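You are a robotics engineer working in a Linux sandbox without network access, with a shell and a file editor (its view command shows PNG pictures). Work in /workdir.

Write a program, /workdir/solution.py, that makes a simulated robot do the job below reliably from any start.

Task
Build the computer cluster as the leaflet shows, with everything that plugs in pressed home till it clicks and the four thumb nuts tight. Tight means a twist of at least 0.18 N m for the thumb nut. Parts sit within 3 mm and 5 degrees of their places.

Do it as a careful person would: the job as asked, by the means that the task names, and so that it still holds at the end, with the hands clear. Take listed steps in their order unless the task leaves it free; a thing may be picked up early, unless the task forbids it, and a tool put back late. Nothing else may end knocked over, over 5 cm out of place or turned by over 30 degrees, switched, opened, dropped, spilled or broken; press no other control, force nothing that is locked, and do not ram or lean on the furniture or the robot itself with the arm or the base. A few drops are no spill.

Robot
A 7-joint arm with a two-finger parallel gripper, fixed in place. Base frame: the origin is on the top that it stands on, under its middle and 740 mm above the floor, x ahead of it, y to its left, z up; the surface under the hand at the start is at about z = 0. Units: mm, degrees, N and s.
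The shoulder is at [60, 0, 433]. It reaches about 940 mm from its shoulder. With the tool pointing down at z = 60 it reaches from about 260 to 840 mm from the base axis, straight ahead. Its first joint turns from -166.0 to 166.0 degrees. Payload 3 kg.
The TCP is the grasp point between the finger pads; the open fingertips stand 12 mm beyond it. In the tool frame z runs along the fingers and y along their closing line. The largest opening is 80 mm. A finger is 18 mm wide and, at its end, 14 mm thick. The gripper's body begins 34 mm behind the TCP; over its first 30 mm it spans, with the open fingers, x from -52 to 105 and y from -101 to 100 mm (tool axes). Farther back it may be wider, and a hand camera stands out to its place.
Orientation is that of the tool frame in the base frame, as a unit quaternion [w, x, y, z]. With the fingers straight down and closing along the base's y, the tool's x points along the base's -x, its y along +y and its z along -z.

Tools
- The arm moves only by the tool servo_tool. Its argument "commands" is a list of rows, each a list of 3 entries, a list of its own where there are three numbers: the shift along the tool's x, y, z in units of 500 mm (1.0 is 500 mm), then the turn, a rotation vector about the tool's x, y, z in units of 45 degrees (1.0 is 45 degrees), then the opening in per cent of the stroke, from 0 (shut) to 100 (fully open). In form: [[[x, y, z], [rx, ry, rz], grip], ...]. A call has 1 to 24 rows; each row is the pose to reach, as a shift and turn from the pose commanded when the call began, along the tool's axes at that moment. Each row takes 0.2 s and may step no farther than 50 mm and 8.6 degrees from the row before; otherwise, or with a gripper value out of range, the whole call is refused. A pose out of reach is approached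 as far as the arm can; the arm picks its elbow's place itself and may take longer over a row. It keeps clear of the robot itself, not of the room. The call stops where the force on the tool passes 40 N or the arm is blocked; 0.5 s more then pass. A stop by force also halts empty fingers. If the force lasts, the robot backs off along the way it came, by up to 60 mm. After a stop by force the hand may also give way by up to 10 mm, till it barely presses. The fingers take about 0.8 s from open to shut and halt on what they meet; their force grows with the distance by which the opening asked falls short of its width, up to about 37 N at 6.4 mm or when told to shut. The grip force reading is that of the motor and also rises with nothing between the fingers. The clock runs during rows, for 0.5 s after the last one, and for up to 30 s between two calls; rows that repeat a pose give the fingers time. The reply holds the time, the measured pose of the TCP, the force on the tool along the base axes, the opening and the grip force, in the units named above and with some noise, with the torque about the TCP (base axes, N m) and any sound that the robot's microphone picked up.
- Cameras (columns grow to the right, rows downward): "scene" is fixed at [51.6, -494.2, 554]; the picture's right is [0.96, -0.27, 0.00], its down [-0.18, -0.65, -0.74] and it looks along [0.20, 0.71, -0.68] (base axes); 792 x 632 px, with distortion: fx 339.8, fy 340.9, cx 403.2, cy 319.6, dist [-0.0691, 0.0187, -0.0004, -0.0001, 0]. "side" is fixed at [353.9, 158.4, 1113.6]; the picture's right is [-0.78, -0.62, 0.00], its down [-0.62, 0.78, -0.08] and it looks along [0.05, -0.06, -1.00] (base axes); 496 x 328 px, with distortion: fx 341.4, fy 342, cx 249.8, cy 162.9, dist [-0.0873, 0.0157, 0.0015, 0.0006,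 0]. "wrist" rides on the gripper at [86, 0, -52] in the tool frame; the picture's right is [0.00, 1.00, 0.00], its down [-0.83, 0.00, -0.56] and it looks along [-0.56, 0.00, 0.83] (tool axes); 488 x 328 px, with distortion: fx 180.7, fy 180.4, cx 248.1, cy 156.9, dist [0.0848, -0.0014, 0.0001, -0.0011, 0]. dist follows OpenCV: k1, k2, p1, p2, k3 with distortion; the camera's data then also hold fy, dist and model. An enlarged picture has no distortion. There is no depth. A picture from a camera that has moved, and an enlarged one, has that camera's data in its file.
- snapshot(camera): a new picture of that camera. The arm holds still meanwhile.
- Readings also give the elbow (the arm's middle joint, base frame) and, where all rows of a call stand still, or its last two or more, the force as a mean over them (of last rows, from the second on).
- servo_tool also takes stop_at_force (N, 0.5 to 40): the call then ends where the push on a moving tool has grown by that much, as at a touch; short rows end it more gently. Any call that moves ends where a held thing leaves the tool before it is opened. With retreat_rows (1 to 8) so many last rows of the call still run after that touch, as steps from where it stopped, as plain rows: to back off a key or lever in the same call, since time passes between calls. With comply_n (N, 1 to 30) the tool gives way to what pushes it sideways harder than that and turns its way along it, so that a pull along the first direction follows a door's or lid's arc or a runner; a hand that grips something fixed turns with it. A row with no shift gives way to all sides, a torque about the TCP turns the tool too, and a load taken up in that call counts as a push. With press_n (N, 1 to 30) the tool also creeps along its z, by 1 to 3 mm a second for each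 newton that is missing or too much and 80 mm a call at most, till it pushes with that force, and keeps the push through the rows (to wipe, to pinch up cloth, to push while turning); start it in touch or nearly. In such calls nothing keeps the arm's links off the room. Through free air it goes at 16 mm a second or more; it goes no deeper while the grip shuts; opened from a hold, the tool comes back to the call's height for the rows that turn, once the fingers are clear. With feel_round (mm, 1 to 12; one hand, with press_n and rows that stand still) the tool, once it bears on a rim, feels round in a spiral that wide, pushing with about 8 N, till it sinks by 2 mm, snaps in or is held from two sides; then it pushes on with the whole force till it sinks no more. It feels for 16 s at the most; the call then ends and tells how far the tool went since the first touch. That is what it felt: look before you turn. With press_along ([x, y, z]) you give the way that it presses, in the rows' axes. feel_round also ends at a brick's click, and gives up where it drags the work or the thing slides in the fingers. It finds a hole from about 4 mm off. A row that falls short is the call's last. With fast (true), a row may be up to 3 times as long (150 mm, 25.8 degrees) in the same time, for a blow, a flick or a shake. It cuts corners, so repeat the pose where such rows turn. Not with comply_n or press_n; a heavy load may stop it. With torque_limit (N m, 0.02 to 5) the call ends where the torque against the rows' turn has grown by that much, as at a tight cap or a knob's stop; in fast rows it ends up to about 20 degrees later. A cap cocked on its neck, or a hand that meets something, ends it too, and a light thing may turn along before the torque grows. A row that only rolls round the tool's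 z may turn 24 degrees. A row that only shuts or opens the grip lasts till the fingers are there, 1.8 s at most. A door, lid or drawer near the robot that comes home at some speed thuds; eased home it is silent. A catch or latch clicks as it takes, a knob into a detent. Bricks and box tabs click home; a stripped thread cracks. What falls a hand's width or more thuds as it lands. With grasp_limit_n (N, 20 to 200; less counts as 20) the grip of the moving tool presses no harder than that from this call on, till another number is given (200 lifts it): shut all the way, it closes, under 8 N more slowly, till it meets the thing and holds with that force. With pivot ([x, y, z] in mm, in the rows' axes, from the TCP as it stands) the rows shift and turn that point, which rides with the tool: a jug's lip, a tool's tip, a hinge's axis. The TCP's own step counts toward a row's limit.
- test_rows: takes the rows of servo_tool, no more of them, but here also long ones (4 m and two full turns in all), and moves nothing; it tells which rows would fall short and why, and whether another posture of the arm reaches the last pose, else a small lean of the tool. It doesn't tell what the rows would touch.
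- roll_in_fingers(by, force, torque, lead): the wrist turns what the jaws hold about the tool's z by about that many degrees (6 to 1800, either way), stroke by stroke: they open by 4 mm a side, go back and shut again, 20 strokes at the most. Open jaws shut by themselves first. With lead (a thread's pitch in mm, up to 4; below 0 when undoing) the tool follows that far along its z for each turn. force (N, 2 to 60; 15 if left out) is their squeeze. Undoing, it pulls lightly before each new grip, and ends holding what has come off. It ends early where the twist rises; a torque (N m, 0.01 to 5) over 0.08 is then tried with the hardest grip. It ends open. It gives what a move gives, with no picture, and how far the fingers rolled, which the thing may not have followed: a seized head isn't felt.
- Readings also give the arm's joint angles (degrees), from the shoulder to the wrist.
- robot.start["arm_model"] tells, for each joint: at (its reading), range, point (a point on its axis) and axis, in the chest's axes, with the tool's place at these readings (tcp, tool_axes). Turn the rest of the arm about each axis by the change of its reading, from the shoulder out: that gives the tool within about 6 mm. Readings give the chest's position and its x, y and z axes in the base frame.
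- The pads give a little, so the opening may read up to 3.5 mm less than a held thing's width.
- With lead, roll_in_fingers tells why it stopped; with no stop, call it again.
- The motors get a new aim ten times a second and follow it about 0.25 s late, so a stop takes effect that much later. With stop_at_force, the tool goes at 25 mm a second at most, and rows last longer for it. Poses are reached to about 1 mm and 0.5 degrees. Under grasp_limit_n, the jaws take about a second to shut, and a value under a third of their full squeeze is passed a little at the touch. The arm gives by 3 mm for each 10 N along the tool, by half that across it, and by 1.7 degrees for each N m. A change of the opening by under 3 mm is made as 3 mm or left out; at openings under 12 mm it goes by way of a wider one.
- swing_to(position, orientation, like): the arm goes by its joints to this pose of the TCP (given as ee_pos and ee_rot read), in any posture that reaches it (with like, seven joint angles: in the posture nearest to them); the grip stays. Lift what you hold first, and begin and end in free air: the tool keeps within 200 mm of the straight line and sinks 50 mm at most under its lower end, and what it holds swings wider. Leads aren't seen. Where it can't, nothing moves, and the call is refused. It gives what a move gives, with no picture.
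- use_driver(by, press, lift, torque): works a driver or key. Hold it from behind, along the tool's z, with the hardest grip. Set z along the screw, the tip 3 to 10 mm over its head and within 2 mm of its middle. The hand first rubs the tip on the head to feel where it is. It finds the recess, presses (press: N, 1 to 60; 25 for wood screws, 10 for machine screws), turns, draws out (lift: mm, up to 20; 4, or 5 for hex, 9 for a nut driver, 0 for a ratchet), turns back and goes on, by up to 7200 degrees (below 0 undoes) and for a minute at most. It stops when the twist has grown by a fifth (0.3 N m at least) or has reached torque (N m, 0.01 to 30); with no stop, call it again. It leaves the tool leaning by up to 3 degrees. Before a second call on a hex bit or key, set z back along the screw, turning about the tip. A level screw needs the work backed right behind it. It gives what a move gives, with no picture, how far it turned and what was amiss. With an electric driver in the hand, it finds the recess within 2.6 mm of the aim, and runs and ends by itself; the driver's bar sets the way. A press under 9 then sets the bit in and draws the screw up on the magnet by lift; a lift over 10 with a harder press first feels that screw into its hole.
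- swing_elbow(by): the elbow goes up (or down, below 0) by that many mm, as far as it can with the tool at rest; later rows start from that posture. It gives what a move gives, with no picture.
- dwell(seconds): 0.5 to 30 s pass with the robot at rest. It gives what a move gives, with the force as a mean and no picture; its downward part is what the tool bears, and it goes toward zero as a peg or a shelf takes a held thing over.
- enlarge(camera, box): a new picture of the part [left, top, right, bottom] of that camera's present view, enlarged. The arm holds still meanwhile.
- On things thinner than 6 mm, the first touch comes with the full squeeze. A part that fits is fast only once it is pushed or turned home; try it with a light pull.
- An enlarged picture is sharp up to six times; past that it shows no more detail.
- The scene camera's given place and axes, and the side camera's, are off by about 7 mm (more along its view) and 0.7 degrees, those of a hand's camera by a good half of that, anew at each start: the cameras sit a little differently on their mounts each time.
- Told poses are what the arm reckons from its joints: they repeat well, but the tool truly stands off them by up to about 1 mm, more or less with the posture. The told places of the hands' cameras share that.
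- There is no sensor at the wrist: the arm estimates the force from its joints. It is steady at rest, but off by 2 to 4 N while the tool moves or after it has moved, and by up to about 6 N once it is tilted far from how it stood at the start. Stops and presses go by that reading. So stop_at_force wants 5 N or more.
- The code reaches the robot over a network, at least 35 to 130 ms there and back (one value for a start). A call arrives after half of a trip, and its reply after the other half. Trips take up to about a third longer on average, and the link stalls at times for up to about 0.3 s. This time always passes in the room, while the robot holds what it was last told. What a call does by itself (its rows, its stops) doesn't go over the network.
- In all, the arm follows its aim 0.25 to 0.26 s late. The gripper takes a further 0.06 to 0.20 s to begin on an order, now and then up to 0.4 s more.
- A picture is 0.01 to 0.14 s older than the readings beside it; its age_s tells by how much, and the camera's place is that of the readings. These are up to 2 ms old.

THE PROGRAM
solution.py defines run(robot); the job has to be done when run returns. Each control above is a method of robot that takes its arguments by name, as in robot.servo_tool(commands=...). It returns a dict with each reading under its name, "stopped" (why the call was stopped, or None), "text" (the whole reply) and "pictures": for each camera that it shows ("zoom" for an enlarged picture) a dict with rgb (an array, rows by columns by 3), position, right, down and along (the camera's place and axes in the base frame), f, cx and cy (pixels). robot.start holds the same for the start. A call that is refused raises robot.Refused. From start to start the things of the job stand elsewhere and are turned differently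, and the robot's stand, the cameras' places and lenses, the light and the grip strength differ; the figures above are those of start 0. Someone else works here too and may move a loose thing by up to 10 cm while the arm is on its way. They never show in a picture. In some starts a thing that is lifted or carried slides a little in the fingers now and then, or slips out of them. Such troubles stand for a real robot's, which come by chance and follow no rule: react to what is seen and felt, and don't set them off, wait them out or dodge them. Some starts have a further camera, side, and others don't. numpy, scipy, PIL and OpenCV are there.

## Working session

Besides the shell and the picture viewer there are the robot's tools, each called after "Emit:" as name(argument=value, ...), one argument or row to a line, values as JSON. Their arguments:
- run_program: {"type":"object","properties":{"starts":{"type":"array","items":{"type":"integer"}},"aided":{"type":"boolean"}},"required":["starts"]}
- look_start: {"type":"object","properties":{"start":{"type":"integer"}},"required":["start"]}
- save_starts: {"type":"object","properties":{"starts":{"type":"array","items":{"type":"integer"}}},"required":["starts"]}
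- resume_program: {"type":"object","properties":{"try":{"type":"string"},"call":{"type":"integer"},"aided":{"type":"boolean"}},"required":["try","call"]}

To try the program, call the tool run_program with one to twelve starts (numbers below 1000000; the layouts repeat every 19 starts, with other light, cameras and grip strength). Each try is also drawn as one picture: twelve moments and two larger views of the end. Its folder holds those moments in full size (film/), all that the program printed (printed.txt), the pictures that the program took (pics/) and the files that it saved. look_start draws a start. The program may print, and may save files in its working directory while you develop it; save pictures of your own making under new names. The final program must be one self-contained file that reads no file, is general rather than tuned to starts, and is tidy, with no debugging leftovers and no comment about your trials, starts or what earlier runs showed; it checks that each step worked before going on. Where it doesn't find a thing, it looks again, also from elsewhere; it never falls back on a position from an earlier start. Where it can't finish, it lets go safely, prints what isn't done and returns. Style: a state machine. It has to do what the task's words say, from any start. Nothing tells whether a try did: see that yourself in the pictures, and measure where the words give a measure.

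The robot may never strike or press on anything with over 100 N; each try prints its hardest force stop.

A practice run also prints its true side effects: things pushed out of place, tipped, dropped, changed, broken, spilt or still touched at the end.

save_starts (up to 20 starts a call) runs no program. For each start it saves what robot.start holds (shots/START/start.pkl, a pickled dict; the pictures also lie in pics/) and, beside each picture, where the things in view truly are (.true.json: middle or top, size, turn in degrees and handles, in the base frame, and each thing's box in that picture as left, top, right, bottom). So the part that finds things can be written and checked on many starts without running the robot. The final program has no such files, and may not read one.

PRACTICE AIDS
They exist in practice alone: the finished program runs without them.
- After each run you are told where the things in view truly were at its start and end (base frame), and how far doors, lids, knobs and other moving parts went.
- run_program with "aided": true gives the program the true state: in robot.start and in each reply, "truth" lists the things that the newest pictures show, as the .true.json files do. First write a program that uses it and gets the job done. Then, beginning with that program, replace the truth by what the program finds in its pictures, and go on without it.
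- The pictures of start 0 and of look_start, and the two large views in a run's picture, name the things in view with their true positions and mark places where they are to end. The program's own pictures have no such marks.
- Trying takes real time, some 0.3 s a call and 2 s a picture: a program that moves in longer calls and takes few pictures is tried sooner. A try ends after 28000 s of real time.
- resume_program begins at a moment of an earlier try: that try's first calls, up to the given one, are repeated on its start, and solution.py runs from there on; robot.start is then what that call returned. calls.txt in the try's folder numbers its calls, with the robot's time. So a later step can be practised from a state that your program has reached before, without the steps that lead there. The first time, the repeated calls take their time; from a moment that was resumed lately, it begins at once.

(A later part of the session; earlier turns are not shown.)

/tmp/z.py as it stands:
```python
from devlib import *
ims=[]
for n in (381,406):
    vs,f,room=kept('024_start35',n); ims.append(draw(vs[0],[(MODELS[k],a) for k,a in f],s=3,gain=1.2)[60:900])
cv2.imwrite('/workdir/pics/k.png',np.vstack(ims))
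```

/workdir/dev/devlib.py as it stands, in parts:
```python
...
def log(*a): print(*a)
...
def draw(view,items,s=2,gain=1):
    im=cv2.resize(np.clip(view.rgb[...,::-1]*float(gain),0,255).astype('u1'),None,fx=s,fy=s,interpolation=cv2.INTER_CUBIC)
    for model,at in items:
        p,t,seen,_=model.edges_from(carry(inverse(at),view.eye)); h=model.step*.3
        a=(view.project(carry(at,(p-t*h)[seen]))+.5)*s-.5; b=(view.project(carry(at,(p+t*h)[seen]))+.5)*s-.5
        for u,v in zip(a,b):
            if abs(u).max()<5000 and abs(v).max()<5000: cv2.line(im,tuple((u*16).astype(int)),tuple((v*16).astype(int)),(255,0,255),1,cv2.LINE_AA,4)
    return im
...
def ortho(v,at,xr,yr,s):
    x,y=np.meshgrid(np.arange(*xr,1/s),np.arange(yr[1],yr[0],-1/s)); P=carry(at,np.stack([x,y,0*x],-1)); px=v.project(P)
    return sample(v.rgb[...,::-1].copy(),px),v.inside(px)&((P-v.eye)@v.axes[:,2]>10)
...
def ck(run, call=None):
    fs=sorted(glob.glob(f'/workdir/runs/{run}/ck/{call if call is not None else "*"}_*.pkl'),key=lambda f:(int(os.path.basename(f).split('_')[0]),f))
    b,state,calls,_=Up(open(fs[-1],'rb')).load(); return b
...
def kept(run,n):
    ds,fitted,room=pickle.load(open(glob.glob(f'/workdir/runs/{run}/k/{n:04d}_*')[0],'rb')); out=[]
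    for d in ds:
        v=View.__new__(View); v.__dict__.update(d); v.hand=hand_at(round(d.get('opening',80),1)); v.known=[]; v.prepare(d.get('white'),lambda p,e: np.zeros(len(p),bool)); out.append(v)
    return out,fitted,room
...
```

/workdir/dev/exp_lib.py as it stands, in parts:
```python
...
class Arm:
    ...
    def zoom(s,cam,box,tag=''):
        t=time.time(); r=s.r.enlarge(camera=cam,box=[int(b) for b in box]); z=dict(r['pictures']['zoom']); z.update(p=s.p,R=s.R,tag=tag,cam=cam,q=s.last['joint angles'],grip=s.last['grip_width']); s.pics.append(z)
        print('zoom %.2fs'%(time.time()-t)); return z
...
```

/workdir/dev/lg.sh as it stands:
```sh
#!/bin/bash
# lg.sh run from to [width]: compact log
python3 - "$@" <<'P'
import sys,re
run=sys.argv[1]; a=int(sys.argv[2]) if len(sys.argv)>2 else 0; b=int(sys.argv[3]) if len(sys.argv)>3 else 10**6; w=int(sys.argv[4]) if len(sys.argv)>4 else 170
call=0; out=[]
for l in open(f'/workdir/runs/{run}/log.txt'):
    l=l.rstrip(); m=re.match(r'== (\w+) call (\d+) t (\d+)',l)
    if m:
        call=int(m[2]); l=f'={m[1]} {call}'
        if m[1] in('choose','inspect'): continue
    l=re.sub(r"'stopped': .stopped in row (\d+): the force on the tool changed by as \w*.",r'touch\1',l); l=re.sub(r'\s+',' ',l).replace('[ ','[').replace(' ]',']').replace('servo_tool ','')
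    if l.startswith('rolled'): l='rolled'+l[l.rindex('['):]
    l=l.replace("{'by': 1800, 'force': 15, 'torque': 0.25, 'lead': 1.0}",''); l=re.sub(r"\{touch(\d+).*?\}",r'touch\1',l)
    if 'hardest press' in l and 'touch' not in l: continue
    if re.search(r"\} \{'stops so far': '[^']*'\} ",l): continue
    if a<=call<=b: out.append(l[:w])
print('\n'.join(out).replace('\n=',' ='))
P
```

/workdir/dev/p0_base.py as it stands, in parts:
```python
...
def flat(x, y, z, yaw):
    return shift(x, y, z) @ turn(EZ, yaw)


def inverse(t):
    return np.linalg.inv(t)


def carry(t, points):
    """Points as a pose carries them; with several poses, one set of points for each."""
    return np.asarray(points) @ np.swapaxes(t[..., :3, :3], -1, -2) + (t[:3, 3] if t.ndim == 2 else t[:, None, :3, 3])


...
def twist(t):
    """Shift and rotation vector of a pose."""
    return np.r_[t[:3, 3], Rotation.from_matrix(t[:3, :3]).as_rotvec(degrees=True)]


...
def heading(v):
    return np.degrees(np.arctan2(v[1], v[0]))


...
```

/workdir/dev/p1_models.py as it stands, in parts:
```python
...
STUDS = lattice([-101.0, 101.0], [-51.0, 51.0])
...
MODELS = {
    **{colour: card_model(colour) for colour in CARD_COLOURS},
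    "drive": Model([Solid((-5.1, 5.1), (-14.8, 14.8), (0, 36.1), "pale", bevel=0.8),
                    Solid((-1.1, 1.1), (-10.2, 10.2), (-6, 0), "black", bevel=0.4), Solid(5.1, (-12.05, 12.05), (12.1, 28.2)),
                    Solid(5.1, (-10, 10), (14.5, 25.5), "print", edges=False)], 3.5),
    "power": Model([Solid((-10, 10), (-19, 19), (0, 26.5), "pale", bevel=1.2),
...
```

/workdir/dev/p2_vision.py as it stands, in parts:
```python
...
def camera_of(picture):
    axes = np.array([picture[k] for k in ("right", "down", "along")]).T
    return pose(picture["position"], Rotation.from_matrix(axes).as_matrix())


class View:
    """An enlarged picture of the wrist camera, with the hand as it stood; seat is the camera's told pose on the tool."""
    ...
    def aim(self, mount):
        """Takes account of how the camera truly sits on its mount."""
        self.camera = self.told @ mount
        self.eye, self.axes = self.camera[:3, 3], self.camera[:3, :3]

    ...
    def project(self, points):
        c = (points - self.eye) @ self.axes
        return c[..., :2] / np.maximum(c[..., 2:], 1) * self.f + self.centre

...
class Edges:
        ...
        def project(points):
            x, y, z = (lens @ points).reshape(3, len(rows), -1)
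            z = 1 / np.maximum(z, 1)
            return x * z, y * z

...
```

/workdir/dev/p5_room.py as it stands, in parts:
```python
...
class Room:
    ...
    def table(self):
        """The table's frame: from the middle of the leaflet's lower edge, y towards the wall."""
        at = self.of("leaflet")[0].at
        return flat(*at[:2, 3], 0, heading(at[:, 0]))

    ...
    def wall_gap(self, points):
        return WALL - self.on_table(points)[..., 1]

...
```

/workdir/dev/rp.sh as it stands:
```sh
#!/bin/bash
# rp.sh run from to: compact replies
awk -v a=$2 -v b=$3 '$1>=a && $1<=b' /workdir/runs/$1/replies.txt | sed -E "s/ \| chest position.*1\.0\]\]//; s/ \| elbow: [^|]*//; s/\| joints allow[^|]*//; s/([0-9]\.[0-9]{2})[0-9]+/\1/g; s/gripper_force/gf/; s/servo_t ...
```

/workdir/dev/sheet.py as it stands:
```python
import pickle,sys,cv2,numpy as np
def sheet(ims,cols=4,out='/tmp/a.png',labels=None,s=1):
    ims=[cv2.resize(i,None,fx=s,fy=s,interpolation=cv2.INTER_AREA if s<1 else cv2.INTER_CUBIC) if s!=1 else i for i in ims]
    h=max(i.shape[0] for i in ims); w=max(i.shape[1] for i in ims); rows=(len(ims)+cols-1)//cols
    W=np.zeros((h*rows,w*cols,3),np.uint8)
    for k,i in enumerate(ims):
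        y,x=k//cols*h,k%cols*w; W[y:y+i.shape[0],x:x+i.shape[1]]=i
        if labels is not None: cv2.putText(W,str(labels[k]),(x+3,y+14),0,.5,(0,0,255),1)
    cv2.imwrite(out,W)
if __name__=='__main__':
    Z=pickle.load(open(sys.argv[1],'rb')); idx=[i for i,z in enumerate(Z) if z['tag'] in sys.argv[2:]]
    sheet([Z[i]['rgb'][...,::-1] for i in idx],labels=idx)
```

View /workdir/pics/k.png

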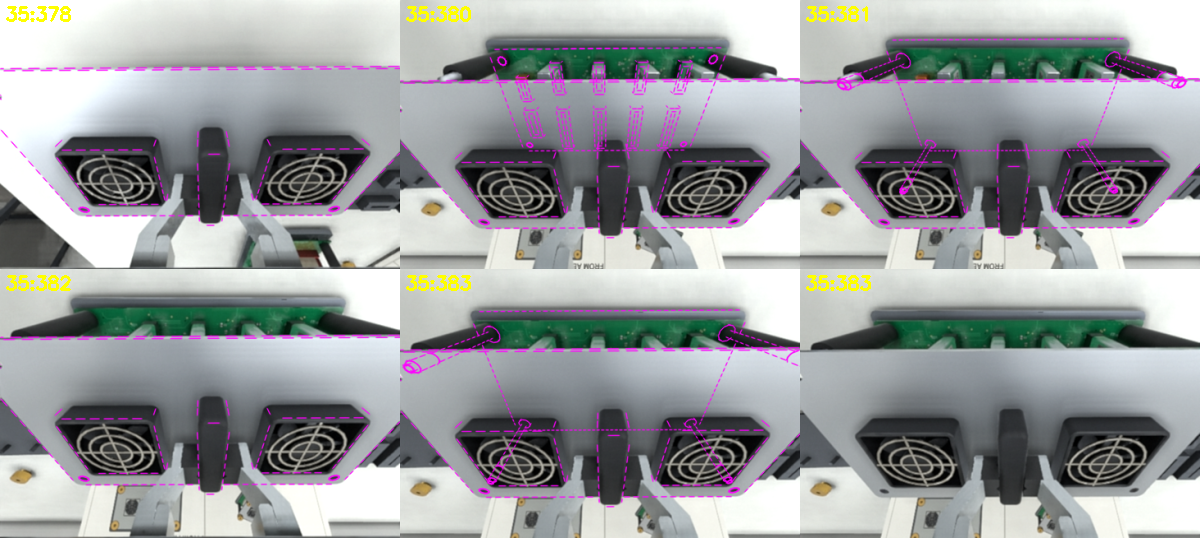

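```bash
cd /workdir/dev; cp /tmp/z.py z.py; python3 z.py; ./lg.sh 024_start19 222 240 200 | cut -c1-260; ./rp.sh 024_start19 231 233 330
```

```text
=pick 229
PICK blue 6.4 w44 tcp[18 0 27] -> holder 50° [257. -525. 3.] -40° [809. 187. 16.]
 travel 0 3
FAULT the arm did not get through =recover 233
 travel 0 2
FAULT the arm did not get through =recover 234
 travel 0 3
 travel 15 1
[20] close red [586.51 -33.26 7.58] 0.82 moved [0.56 0.75] up [1. -0. -0.01 3.44]
231 swing_to {'like': [-1.12, 33.19, -15.98, 109.07, -22.76, 61.43, 22.35]}  time: 257.0 ee_pos: [572.4, -226.4, 202.1] force: [2.0, 0.8, -1.4] torque: [-0.22, 0.39, -0.37] grip_width: 51.2 gf: 0.2 q: [-0.9, 33.2, -16.2, 109.1, -22.7, 61.5, 22.3]
232 swing_to {'like': [-42.11, 25.30, -13.71, 102.10, -34.12, 86.01, -43.86]}  time: 259.3 ee_pos: [277.2, -516.5, 340.3] force: [1.8, -0.8, -3.3] torque: [-0.01, 0.72, -0.35] grip_width: 51.2 gf: 0.2 q: [-41.9, 25.3, -14.0, 102.0, -33.8, 85.9, -43.9]
233 swing_to {'like': [-45.81, 56.31, -11.54, 92.61, -32.37, 67.45, -33.01]}  time: 260.5 ee_pos: [285.8, -526.3, 283.5] force: [-0.6, 0.2, -0.6] torque: [-0.06, 0.29, -0.12] grip_width: 51.2 gf: 0.1 q: [-42.3, 32.5, -13.9, 99.7, -33.2, 82.0, -41.9]| the wrist leant on something, up to 49 N hardest press of base, trunk or arm so
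```

View /workdir/pics/k.png

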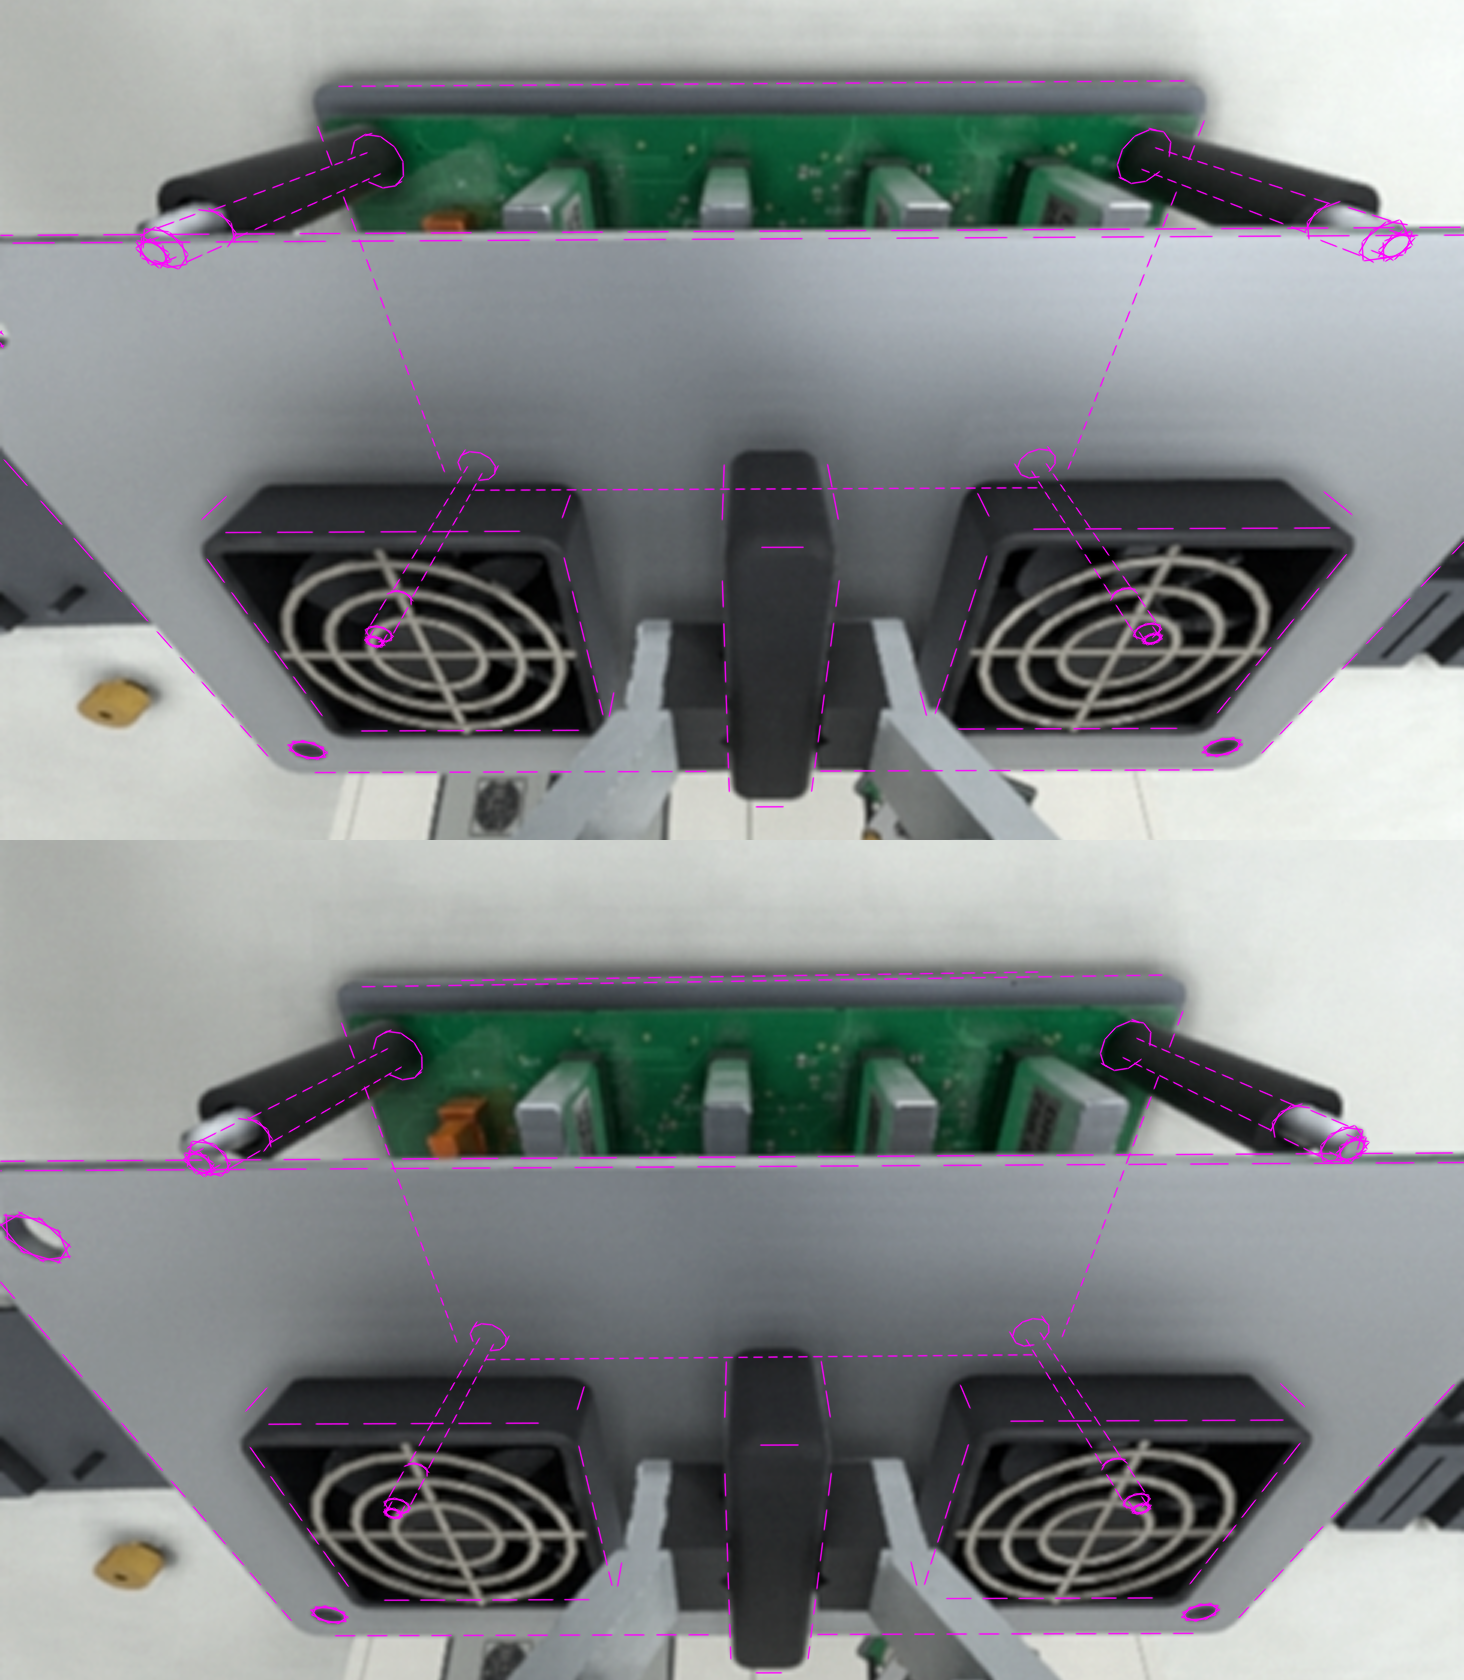

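```bash
cd /workdir/dev; cat > z.py <<'E'
from devlib import *
ims=[]
vs,f,room=kept('024_start35',374)
board=[a for k,a in room if k=='board'][0]; base=[a for k,a in room if k=='base'][0]
print(twist(inverse(base)@board), twist(base), twist(f[0][1]))
base=f[0][1]@inverse(board)@base
for v in vs:
    im=draw(v,[(MODELS['base'],base)],s=4,gain=1.2)
    for st in STUDS:
        p=(v.project(carry(base,[*st,80]))*4).astype(int); pad=cv2.copyMakeBorder(im,400,400,400,400,0); p=np.clip(p+400,130,np.array(pad.shape[1::-1])-130)
        ims.append(pad[p[1]-130:p[1]+130,p[0]-130:p[0]+130])
cv2.imwrite('/workdir/pics/k.png',np.vstack([np.hstack(ims[i:i+4]) for i in range(0,12,4)]))
E
python3 z.py; grep -iE "base|carrier" /workdir/runs/024_start35/printed.txt | head -5
```

```text
[ -0.  -0.  16.  -0.   0. 180.] [283.2  350.83   0.79   0.07  -0.19  90.34] [282.96 350.58  16.35  -0.07  -0.   -89.62]
```

View /workdir/pics/k.png

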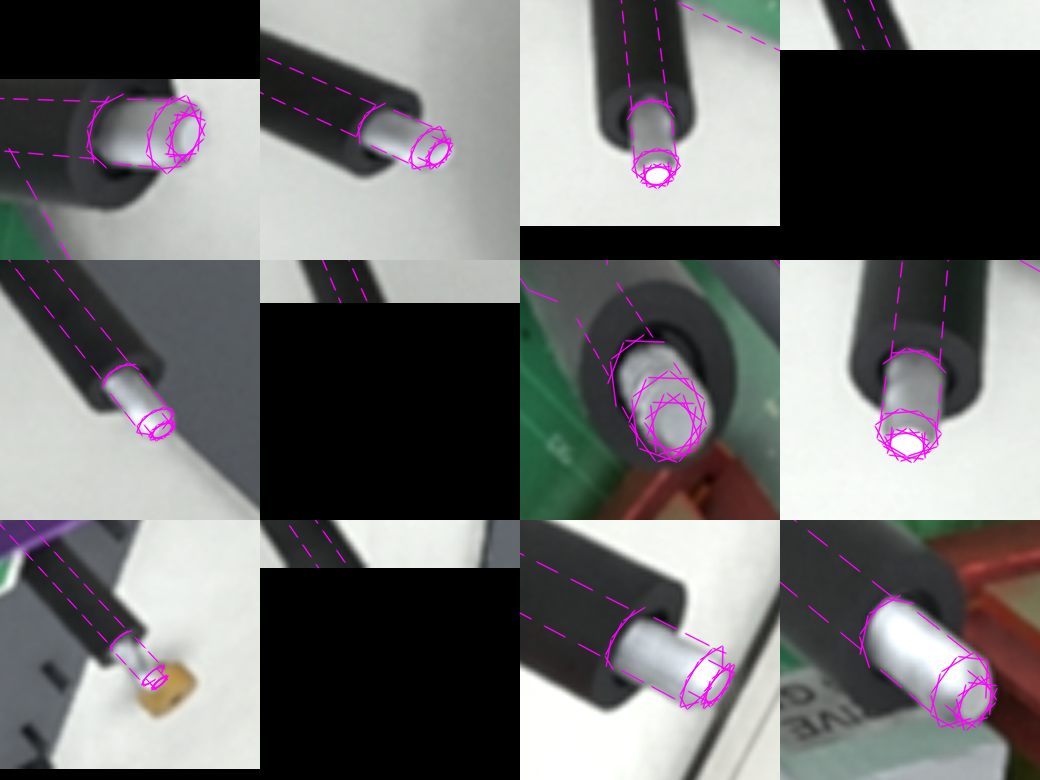

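```bash
cd /workdir/dev; cat > z.py <<'E'
from devlib import *
ims=[]
for run,n in (('35',381),('35',387),('35',406),('19',315),('19',321),('33',0),('36',0),('24',0)):
    run='024_start'+run
    if not n: n=[int(os.path.basename(f)[:4]) for f in sorted(glob.glob(f'/workdir/runs/{run}/k/*glance_base*'))]; n=[k for k in n if kept(run,k)[1][-1][0]=='deck'][-2]
    vs,f,room=kept(run,n); v=vs[0]
    im=draw(v,[(MODELS[k],a) for k,a in f[:1]],s=3,gain=1.2)[:420]; cv2.putText(im,f'{run[9:]}:{n} f{v.f:.0f} c{v.centre}',(500,30),0,1,(0,255,255),2); ims.append(cv2.resize(im,None,fx=.66,fy=.66,interpolation=cv2.INTER_AREA))
cv2.imwrite('/workdir/pics/k.png',np.vstack([np.hstack(ims[i:i+2]) for i in range(0,8,2)]))
E
python3 z.py
```

```text
(no output)
```

View /workdir/pics/k.png

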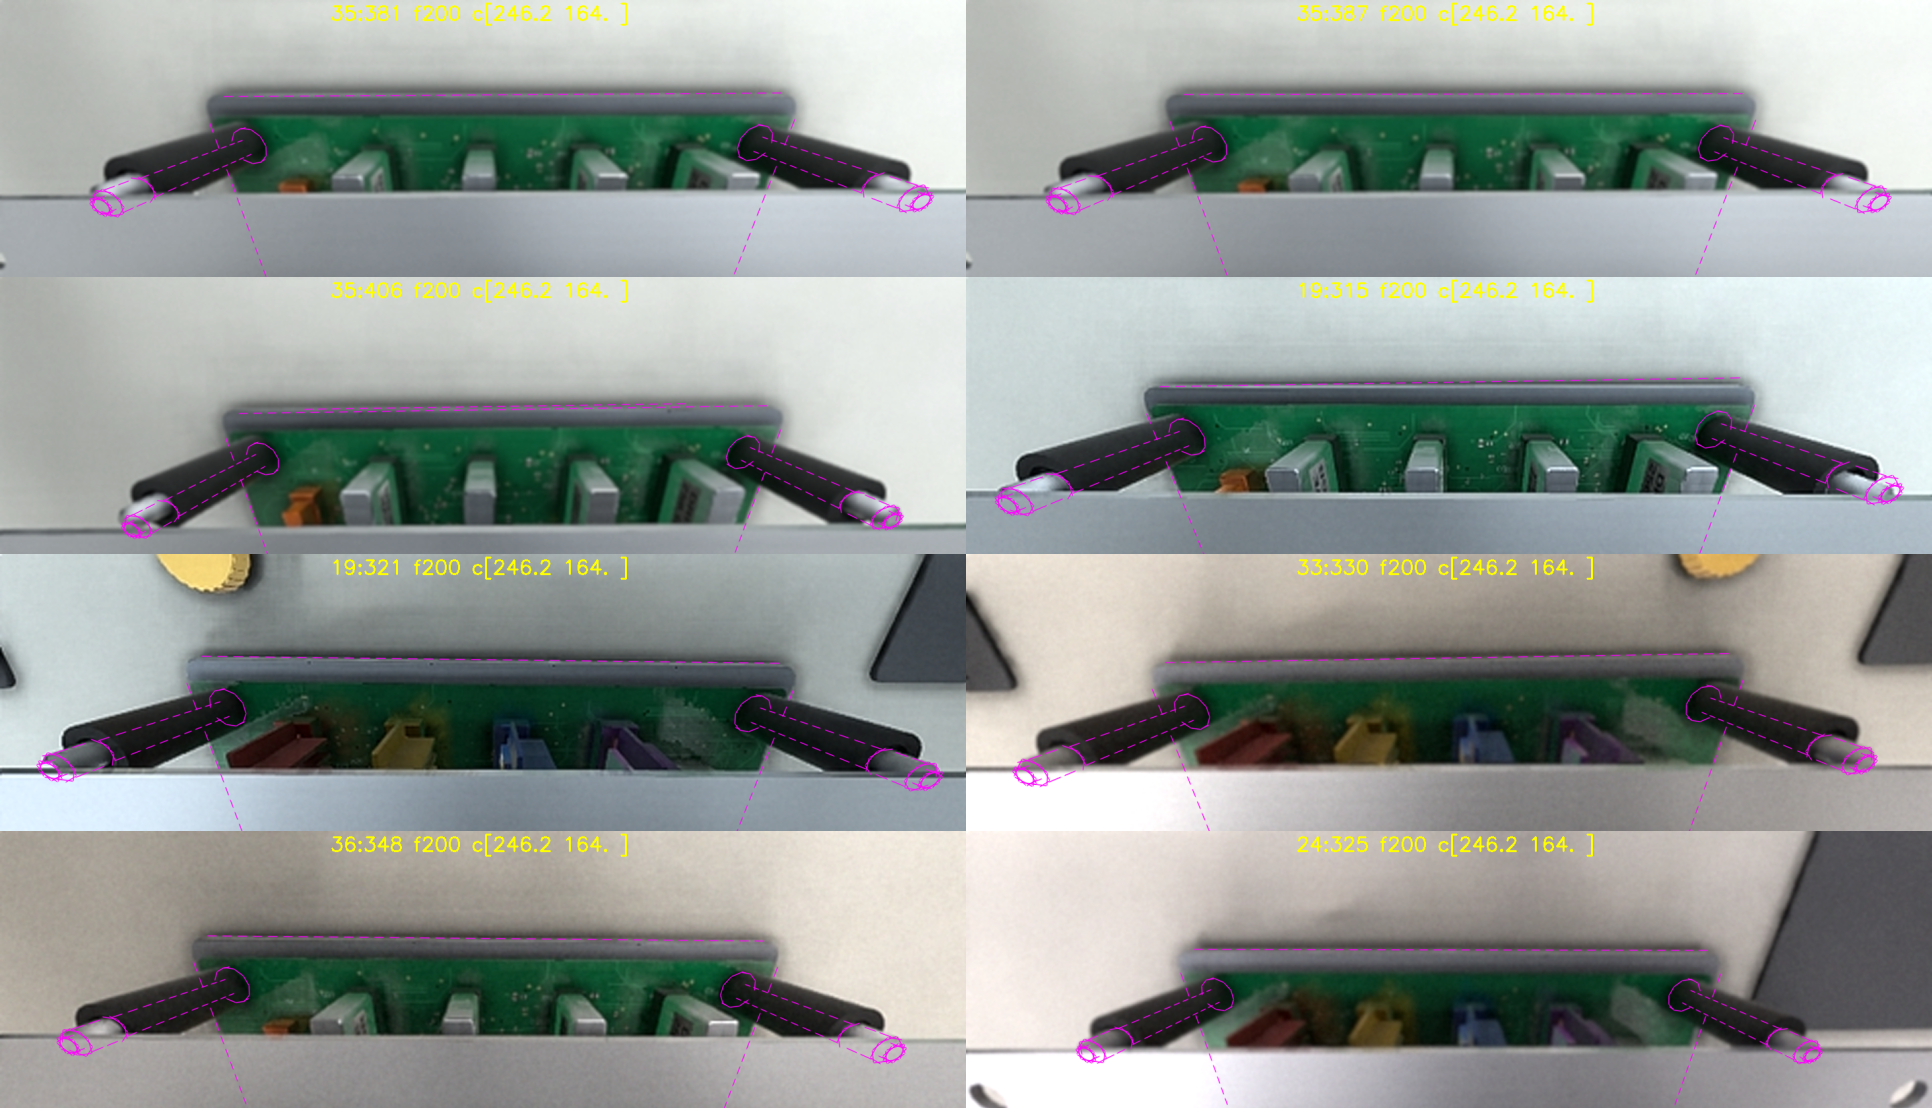

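```bash
cd /workdir/dev; cat > z.py <<'E'
from devlib import *
b=ck('024_start19',233); r=b.room
q=np.array([[-41.9,25.3,-14.0,102.0,-33.8,85.9,-43.9],[-42.3,32.5,-13.9,99.7,-33.2,82.0,-41.9],[-45.81,56.31,-11.54,92.61,-32.37,67.45,-33.01]])
balls=r.chain.balls(q)[:,4:]
print(balls[1].round(),r.wall_gap(balls)-r.chain.radii[4:], r.table[:3,3], heading(r.table[:,0]))
st=pickle.load(open('/workdir/shots/0/start.pkl','rb')); print(st['pictures']['scene']['position'])
for s in range(19):
    st=pickle.load(open(f'/workdir/shots/{s}/start.pkl','rb')); p=st['pictures']; print(s,np.round(p['scene']['position']),np.round(p['side']['position']) if 'side' in p else '')
E
python3 z.py; grep -hE "leant|struck|rammed" /workdir/runs/0{1,2}*/replies.txt | wc -l; grep -lE "leant" /workdir/runs/0*/replies.txt | tr '\n' ' '; ./rp.sh 024_start19 233 234 900 | cut -c200-; ls /workdir/runs/024_start19/film | head -3
```

```text
[[ 186. -201.  662.]
 [ 258. -148.  651.]
 [ 294. -273.  659.]
 [ 329. -335.  597.]
 [ 389. -346.  505.]
 [ 432. -414.  430.]
 [ 403. -467.  466.]
 [ 453. -525.  422.]
 [ 391. -526.  371.]
 [ 353. -526.  402.]] [[455.74 439.22 330.18 260.75 207.64 114.06 108.31  32.85  81.48 117.17]
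 [425.51 409.83 299.78 235.42 189.65 102.22  93.82  19.31  68.15 103.41]
 [354.78 341.97 235.4  192.06 174.15 112.02  95.41  24.49  73.21 108.71]] [ 621.83 -125.67    0.  ] -133.97272736386253
[  51.6 -494.2  554. ]
0 [  52. -494.  554.] [ 354.  158. 1114.]
1 [220. 497. 706.] [  35.  394. 1097.]
2 [401. 645. 547.] [  54.  337. 1113.]
3 [399. 647. 552.] [ 517.  750. 1454.]
4 [399. 498. 712.] [ 490.  306. 1121.]
5 [ 401. -495.  557.] [ 558.  179. 1486.]
6 [ 52. 496. 707.] [  59. -314. 1088.]
7 [ 222. -496.  547.] [ 755.  -37. 1452.]
8 [221. 494. 548.] [ 545. -174. 1122.]
9 [220. 496. 706.] [ 545. -131. 1463.]
10 [ 221. -495.  554.] [ 514.  112. 1489.]
11 [ 401. -493.  549.] [ 465.  510. 1472.]
12 [ 398. -645.  707.] [ 173. -312. 1082.]
13 [ 397. -496.  707.] [ 538.  349. 1110.]
14 [400. 646. 707.] [  42.  376. 1099.]
15 [  51. -644.  714.] [ 729.  115. 1486.]
16 [ 224. -494.  555.] [-100.  293. 1041.]
17 [219. 646. 707.] [  2. 810. 877.]
18 [ 220. -495.  707.] [ 426.   19. 1476.]
3
/workdir/runs/024_start19/replies.txt  q: [-42.3, 32.5, -13.9, 99.7, -33.2, 82.0, -41.9]| the wrist leant on something, up to 49 N hardest press of base, trunk or arm so far: 35 N stops so far: 1, the hardest at 40 N stopped: the force on the tool passed its limit at 40 N (the readings are from after the stop); 
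2.3, 32.3, -13.6, 99.9, -32.6, 81.5, -41.9]| the wrist leant on something, up to 34 N hardest press of base, trunk or arm so far: 35 N stops so far: 2, the hardest at 40 N stopped: the arm was blocked (hand on something outside); 
00_0s.png
01_48s.png
02_159s.png
```

Emit:
look_start(
  start=19,
)

```text
time: 0.0
ee_pos: [518.4, 195.1, 334.4]
ee_rot: [0.0, 0.0, 1.0, 0.0]
force: [0.0, 0.0, 0.0]
torque: [0.0, 0.0, 0.0]
grip_width: 80.0
gripper_force: 0.1
joint angles: [22.2, -0.9, 0.9, 135.1, 0.0, 45.8, 23.0]
elbow: [131.0, 30.0, 750.1]
chest position: [0.0, -0.2, 433.1]
chest axes: [[1.0, -0.0002, 0.0], [0.0002, 1.0, 0.0], [0.0, 0.0, 1.0]]
pictures: runs/025_start19/pics/000_scene.png, runs/025_start19/pics/000_wrist.png, runs/025_start19/pics/000_side.png
```

```bash
cd /workdir/dev; cat /workdir/runs/025_start19/pics/000_scene.json | head -c 400; echo; cat > z.py <<'E'
import cv2,numpy as np
a=[cv2.imread(f'/workdir/runs/025_start19/pics/000_{n}.png') for n in('scene','side')]+[cv2.imread('/workdir/runs/024_start19/film/02_159s.png')]
cv2.imwrite('/workdir/pics/k.png',np.hstack([cv2.resize(x,(int(x.shape[1]*500/x.shape[0]),500)) for x in a]))
E
python3 z.py; ./rp.sh 024_start19 233 237 300; grep -A3 -iE "leaflet" /workdir/shots/0/pics/000_scene.true.json | head -20 | tr -d '\n ' | cut -c1-300
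```

```text
{"position": [222.4, -495.1, 553.4], "right": [0.8954, -0.4453, 0.0], "down": [-0.3356, -0.6748, -0.6573], "along": [0.2927, 0.5886, -0.7536], "f": 287.8, "cx": 403.2, "cy": 319.6, "fy": 288.8, "dist": [-0.0691, 0.0187, -0.0004, -0.0001, 0], "model": "radial", "age_s": 0.103}
233 swing_to {'like': [-45.81, 56.31, -11.54, 92.61, -32.37, 67.45, -33.01]}  time: 260.5 ee_pos: [285.8, -526.3, 283.5] force: [-0.6, 0.2, -0.6] torque: [-0.06, 0.29, -0.12] grip_width: 51.2 gf: 0.1 q: [-42.3, 32.5, -13.9, 99.7, -33.2, 82.0, -41.9]| the wrist leant on something, up to 49 N hardest 
234 swing_to {'like': [4.73, 7.51, -7.08, 129.83, 9.70, 21.12, -55.51]}  time: 262.3 ee_pos: [290.7, -524.4, 282.4] force: [2.2, -1.2, 0.8] torque: [-0.01, 0.36, -0.1] grip_width: 51.2 gf: 0.2 q: [-42.3, 32.3, -13.6, 99.9, -32.6, 81.5, -41.9]| the wrist leant on something, up to 34 N hardest press o
235 swing_to {'like': [-18.01, 21.36, -10.91, 114.76, -11.86, 60.80, -50.19]}  time: 265.5 ee_pos: [521.2, -293.7, 261.9] force: [0.3, 1.4, -0.8] torque: [-0.16, 0.2, -0.28] grip_width: 51.2 gf: 0.0 q: [-18.1, 21.6, -11.0, 114.4, -11.7, 61.2, -50.4]| the wrist leant on something, up to 13 N hardest 
236 swing_to {'like': [-5.53, 16.24, -10.41, 122.92, -2.77, 49.52, -51.74]}  time: 266.6 ee_pos: [573.8, -157.5, 261.1] force: [-1.8, -0.6, -0.4] torque: [0.02, -0.14, -0.23] grip_width: 51.2 gf: 0.0 q: [-5.1, 16.3, -10.9, 123.0, -2.9, 49.5, -51.6]| hardest press of base, trunk or arm so far: 35 N s
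237 swing_to {'like': [4.73, 29.51, -7.08, 129.83, 9.70, 21.12, -55.51]}  time: 268.1 ee_pos: [586.4, -34.2, 132.0] force: [0.1, -0.6, 2.3] torque: [-0.11, 0.01, -0.22] grip_width: 51.2 gf: 0.1 q: [3.4, 29.4, -6.1, 129.9, 7.8, 21.0, -54.4]| hardest press of base, trunk or arm so far: 35 N stops so f
```

View /workdir/pics/k.png

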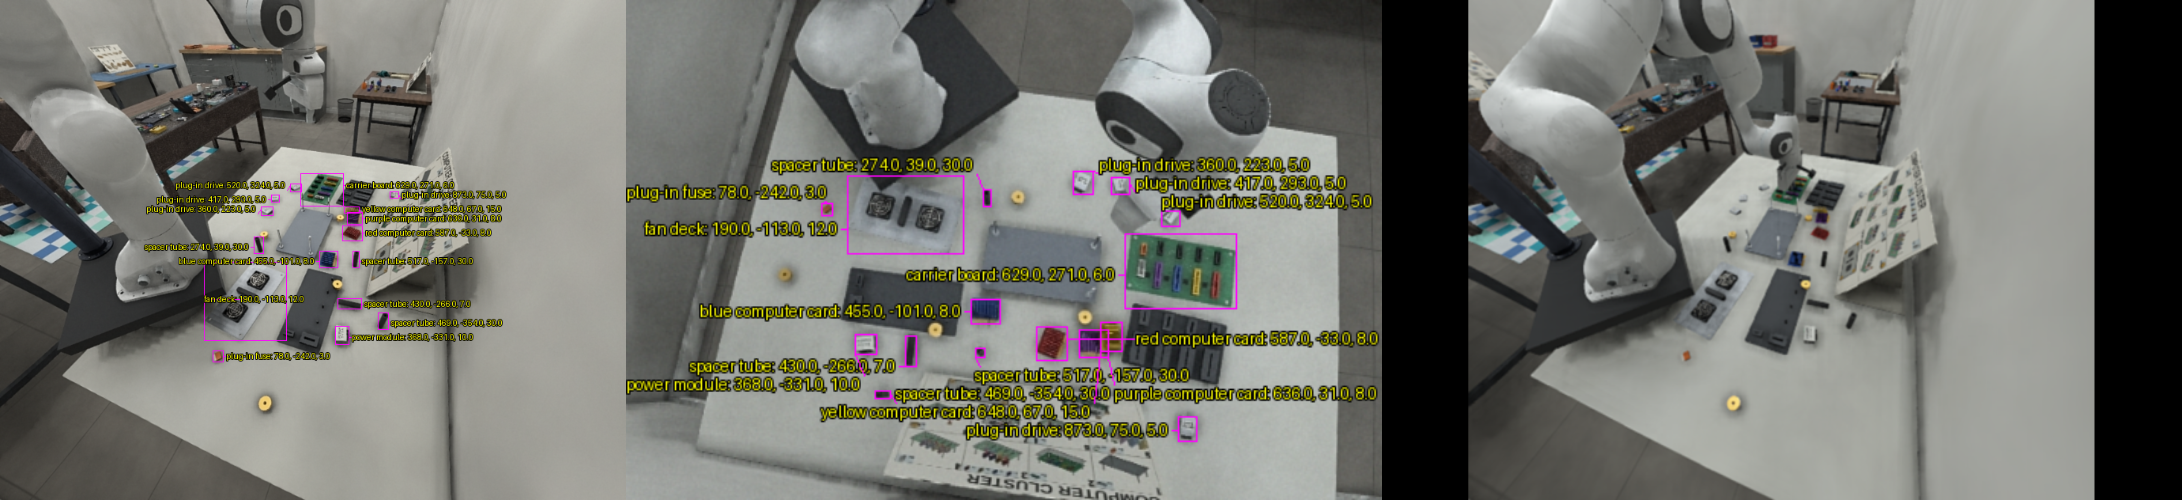

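```bash
cd /workdir/dev; cat t_wall.py | cut -c1-220 | head -30; for r in /workdir/runs/02[34]_*; do s=${r##*start}; echo -n "$((s%19)) ${r: -11} "; grep "^leaflet" $r/log.txt | tail -1 | cut -c1-70; done | sort -n
```

```text
import re,sys,collections
for run in sys.argv[1:]:
    L=[re.match(r'== (\w+) call (\d+) t (\d+) wall (\d+) cpu (\d+)',l) for l in open(f'/workdir/runs/{run}/log.txt')]; L=[(m[1],*map(int,m.groups()[1:])) for m in L if m]
    S=collections.defaultdict(lambda:[0,0,0,0,0])
    for a,b in zip(L,L[1:]):
        s=S[a[0]]; s[0]+=1
        for k in range(1,5): s[k]+=b[k]-a[k]
    print(run,' '.join(f'{k}:{v[0]}x c{v[1]} t{v[2]} w{v[3]} p{v[4]} |' for k,v in sorted(S.items(),key=lambda kv:-kv[1][3]) if v[3]>40))
0 024_start19 leaflet [ 621.83 -125.67    0.91] -133.97272736386253 0.37702186078562
1 /023_start1 leaflet [511.26 154.7    2.44] -89.89561657473293 0.4309574712987694
2 024_start21 leaflet [524.17 122.22   0.68] -92.15707577395833 0.41633594412391467
3 024_start22 leaflet [533.11 343.61   1.85] -88.28155483094692 0.5087291088775862
4 /023_start4 leaflet [523.08 378.62   2.03] -89.25067376287642 0.5022201789820776
4 024_start23 leaflet [524.04 378.85   1.72] -89.6750401452152 0.47354194300841934
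5 024_start24 leaflet [521.25  92.28   0.87] -88.59124902743478 0.4583054857461024
6 024_start25 leaflet [506.8  -49.5   -0.07] -89.69396455437627 0.4234509201787401
8 024_start27 leaflet [ 546.66 -181.39    1.12] -136.03816561212983 0.48582372858500
9 /023_start9 leaflet [517.05  47.31   1.39] -87.34405386545357 0.4277563582403961
11 023_start11 leaflet [508.06 266.94   1.39] -90.3997020858783 0.5078826267480594
12 023_start12 leaflet [512.6   56.57   1.19] -87.47867389199988 0.4640065188478552
13 024_start32 leaflet [512.16  65.51   1.13] -87.74165608345662 0.48462686056802406
14 023_start14 leaflet [537.49  61.58   2.62] -89.39378442493289 0.4346980226438931
14 024_start33 leaflet [532.45  64.43   1.68] -89.19232146820309 0.5005955138757248
15 024_start34 leaflet [ 532.07 -112.27    2.06] -133.4630334054325 0.472445425963260
16 024_start35 leaflet [508.19 349.98   2.62] -88.3121047144826 0.4391065767028893
17 024_start36 leaflet [522.66 184.78   2.76] -89.79602788439088 0.4823633173878782
```

```bash
cd /workdir/dev; ls /workdir/runs/024_start19/pics | head -4 | tr '\n' ' '; cat > z.py <<'E'
from devlib import *
outs=[]
for run in ('024_start19','024_start21','023_start9','024_start34'):
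    b=ck(run,None) if run[:3]=='024' else None
    if b is None:
        l=[x for x in open(f'/workdir/runs/{run}/log.txt') if x.startswith('leaflet')][-1].replace('[',' ').replace(']',' ').split(); T=flat(float(l[1]),float(l[2]),0,float(l[4])); mount=np.eye(4)
    else: T=b.room.table; mount=b.mount
    xr,yr,s=(-700,700),(120,290),1.3; acc=None
    for f in sorted(glob.glob(f'/workdir/runs/{run}/pics/*zoom.json'))[:75]:
        p=json.load(open(f)); v=View.__new__(View); v.rgb=cv2.imread(f[:-4]+'png')[...,::-1]; v.f=p['f']; v.centre=np.array([p['cx'],p['cy']])-.5; v.size=np.array(v.rgb.shape[1::-1]); v.told=camera_of(p); v.aim(mount)
        if v.eye[2]<450: continue
        im,m=ortho(v,T,xr,yr,s)
        acc=im*0 if acc is None else acc; acc[m]=im[m]
    for y in (200,230,260): Y=int((yr[1]-y)*s); acc[Y,::6]=(0,0,255)
    for x in (-625,625): acc[::4,int((x-xr[0])*s)]=(0,0,255)
    outs.append(acc)
cv2.imwrite('/workdir/pics/k.png',np.vstack(outs))
E
python3 z.py
```

```text
000_scene.json 000_scene.png 000_side.json 000_side.png 
```

View /workdir/pics/k.png

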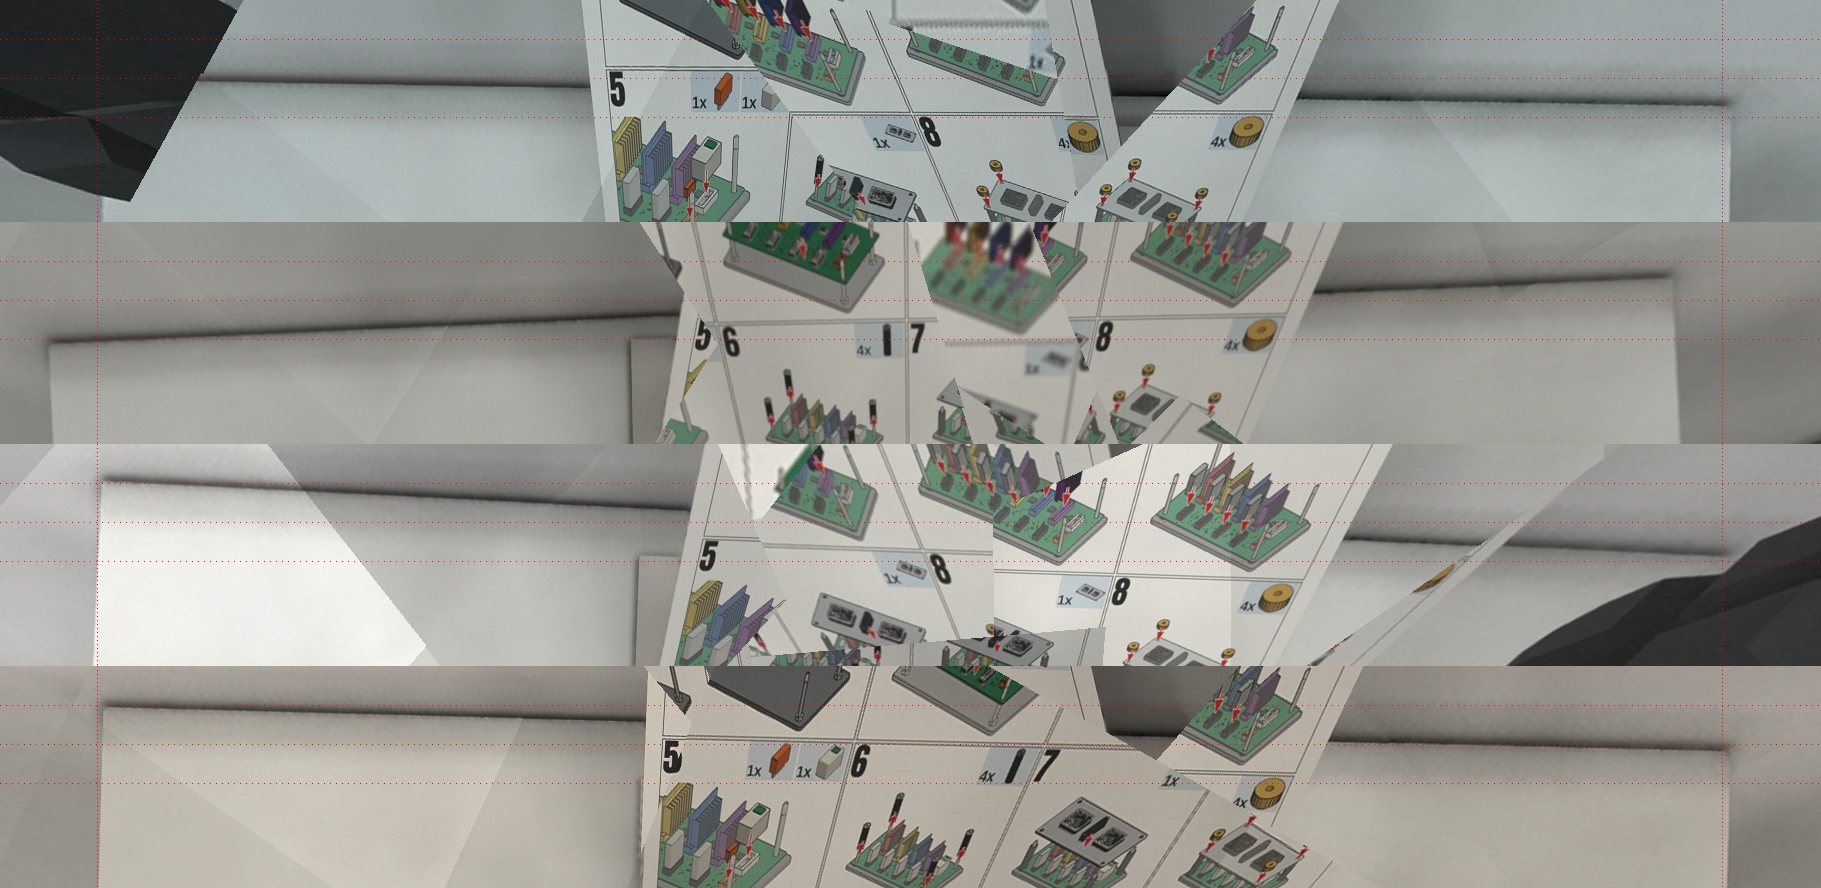

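```bash
cd /workdir/dev; ./lg.sh 024_start32 560 700 170 | grep -v travel | cut -c1-220 | tail -14; ./lg.sh 024_start21 940 1030 170 | grep -v travel | cut -c1-220 | tail -8; sed -n '/^def why/,$p' devlib.py | cut -c1-250; cat t_top.py | cut -c1-200 | head -5; grep -E "close blue" /workdir/runs/024_start32/log.txt | cut -c1-120
```

```text
[94] close nut [600.82 -276.71 8.79] 0.82 moved [1.2 5.05] up [-0.01 0. 1. 0.79]
[95] close nut [400.44 -35.92 8.72] 0.88 moved [1.15 24.22] up [0. -0.01 1. 0.72]
[96] close nut [448.17 -81.41 8.31] 0.88 moved [0.79 5.75] up [0. -0.01 1. 0.31]
[97] close nut [531.37 -194.12 8.61] 0.79 moved [1.46 4.63] up [-0.01 -0.02 1. 0.61]
[98] close fuse [291.01 -113.98 3.38] 0.76 moved [0.82 6.2] up [1. -0.06 0.01 3.33]
[99] close drive [50.2 575.37 5.15] 0.77 moved [0.77 0.89] up [1. 0.01 0.01 4.96]
[100] close drive [401. 174.24 5.49] 0.66 moved [1.06 1.16] up [1. -0.03 0.01 5.35]
[101] close drive [50.06 475.07 5.51] 0.73 moved [0.12 0.8] up [1. 0. 0.01 5.32]
[102] close drive [169.4 236.76 5.37] 0.75 moved [1.06 1.62] up [1. 0.06 -0. 5.42]
[103] close power [390.76 -451.32 9.96] 0.7 moved [3.45 4.63] up [1. 0.03 -0.01 10.05]
[104] close spacer [439.06 82.87 30.41] 0.82 moved [2.48 21.01] up [-0. 0. 1. 0.41]
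[105] close spacer [476.68 4.31 30.54] 0.81 moved [1.82 34.91] up [0. 0. 1. 0.54]
[106] close spacer [388.03 34.56 30.35] 0.86 moved [1.44 12.39] up [0. -0. 1. 0.35]
[107] close spacer [294.48 -238.27 30.29] 0.75 moved [2.3 1.37] up [-0. -0. 1. 0.29] =drag 671 =uncover 671 =finish 671
[173] close nut [474.37 -162.55 7.7] 0.84 moved [4.19 11.03] up [0. -0.01 1. -0.3]
[174] close nut [382.3 135.96 8.45] 0.88 moved [3.62 12.01] up [0. 0. 1. 0.45]
[175] close nut [398.18 -345.05 8.45] 0.88 moved [3.56 5.09] up [0.01 -0. 1. 0.45]
[176] close fuse [474.08 41.53 2.46] 0.74 moved [1.81 7.06] up [1. -0.02 0.02 2.4]
[177] close power [401.05 -43.49 14.02] 0.76 moved [1.41 3.53] up [1. -0.02 0.02 13.85]
[178] close spacer [199.12 -263.17 29.87] 0.87 moved [8.35 7.97] up [0. 0.01 1. -0.13]
[179] close spacer [578.6 -252.07 30.59] 0.89 moved [4.05 36.73] up [-0. -0. 1. 0.59]
[180] close spacer [396.95 253. 30.67] 0.88 moved [1.43 9.52] up [-0. 0. 1. 0.67] =drag 1024 =uncover 1024 =finish 1024
def why(room,t,sites,n=10,here=True):
    ends=[[Site("here",None,guises(t))],sites]
    g=grips_of(t.kind,ends)
    for sites in ends:
        g=g.only(np.isfinite(End(room,t,sites,g,HOME,()).plain.min(0))); print('grips',len(g.costs),'fam',len(set(g.families)))
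    E=[End(room,t,s,g,HOME,()) for s in ends]
    tot=g.costs+sum(e.least_costs(.3) for e in E)
    rows=np.argsort(tot); lead=rows[np.sort(np.unique(g.families[rows],return_index=True)[1])]
    for e in E: e.check_reach(lead)
    for r in lead[:n]:
        out=f'{tot[r]:.1f} w{g.widths[r]:.0f} {g.tools[r][:3,3].round()}'
        for e in E:
            p=e.cost[:,r].argmin(); gp=e.gaps(p,r); tool=e.poses[p]@g.tools[r]
            out+=f' | tilt {np.degrees(np.arccos(-tool[2,2])):.0f} eff {e.effort[p,r]:.1f} '+str({(k.kind if k else None):round(float(v),1) for k,v in gp.items() if v<3})
        print(out)
from devlib import *
# t_top.py run call [q...]: top view of the believed room, with the arm's balls and hand
def top(b,qs,name='/workdir/pics/top.png',centre=None,R=330):
    c=b.tool[:3,3] if centre is None else centre; s=700/(2*R); im=np.full((700,1400,3),255,'u1')
    for off,(i,j) in ((0,(0,1)),(700,(1,2))):
[66] close blue [184.53  89.45   7.87] 0.69 moved [1.13 1.38] up [ 1.   -0.    0.    3.59]
```

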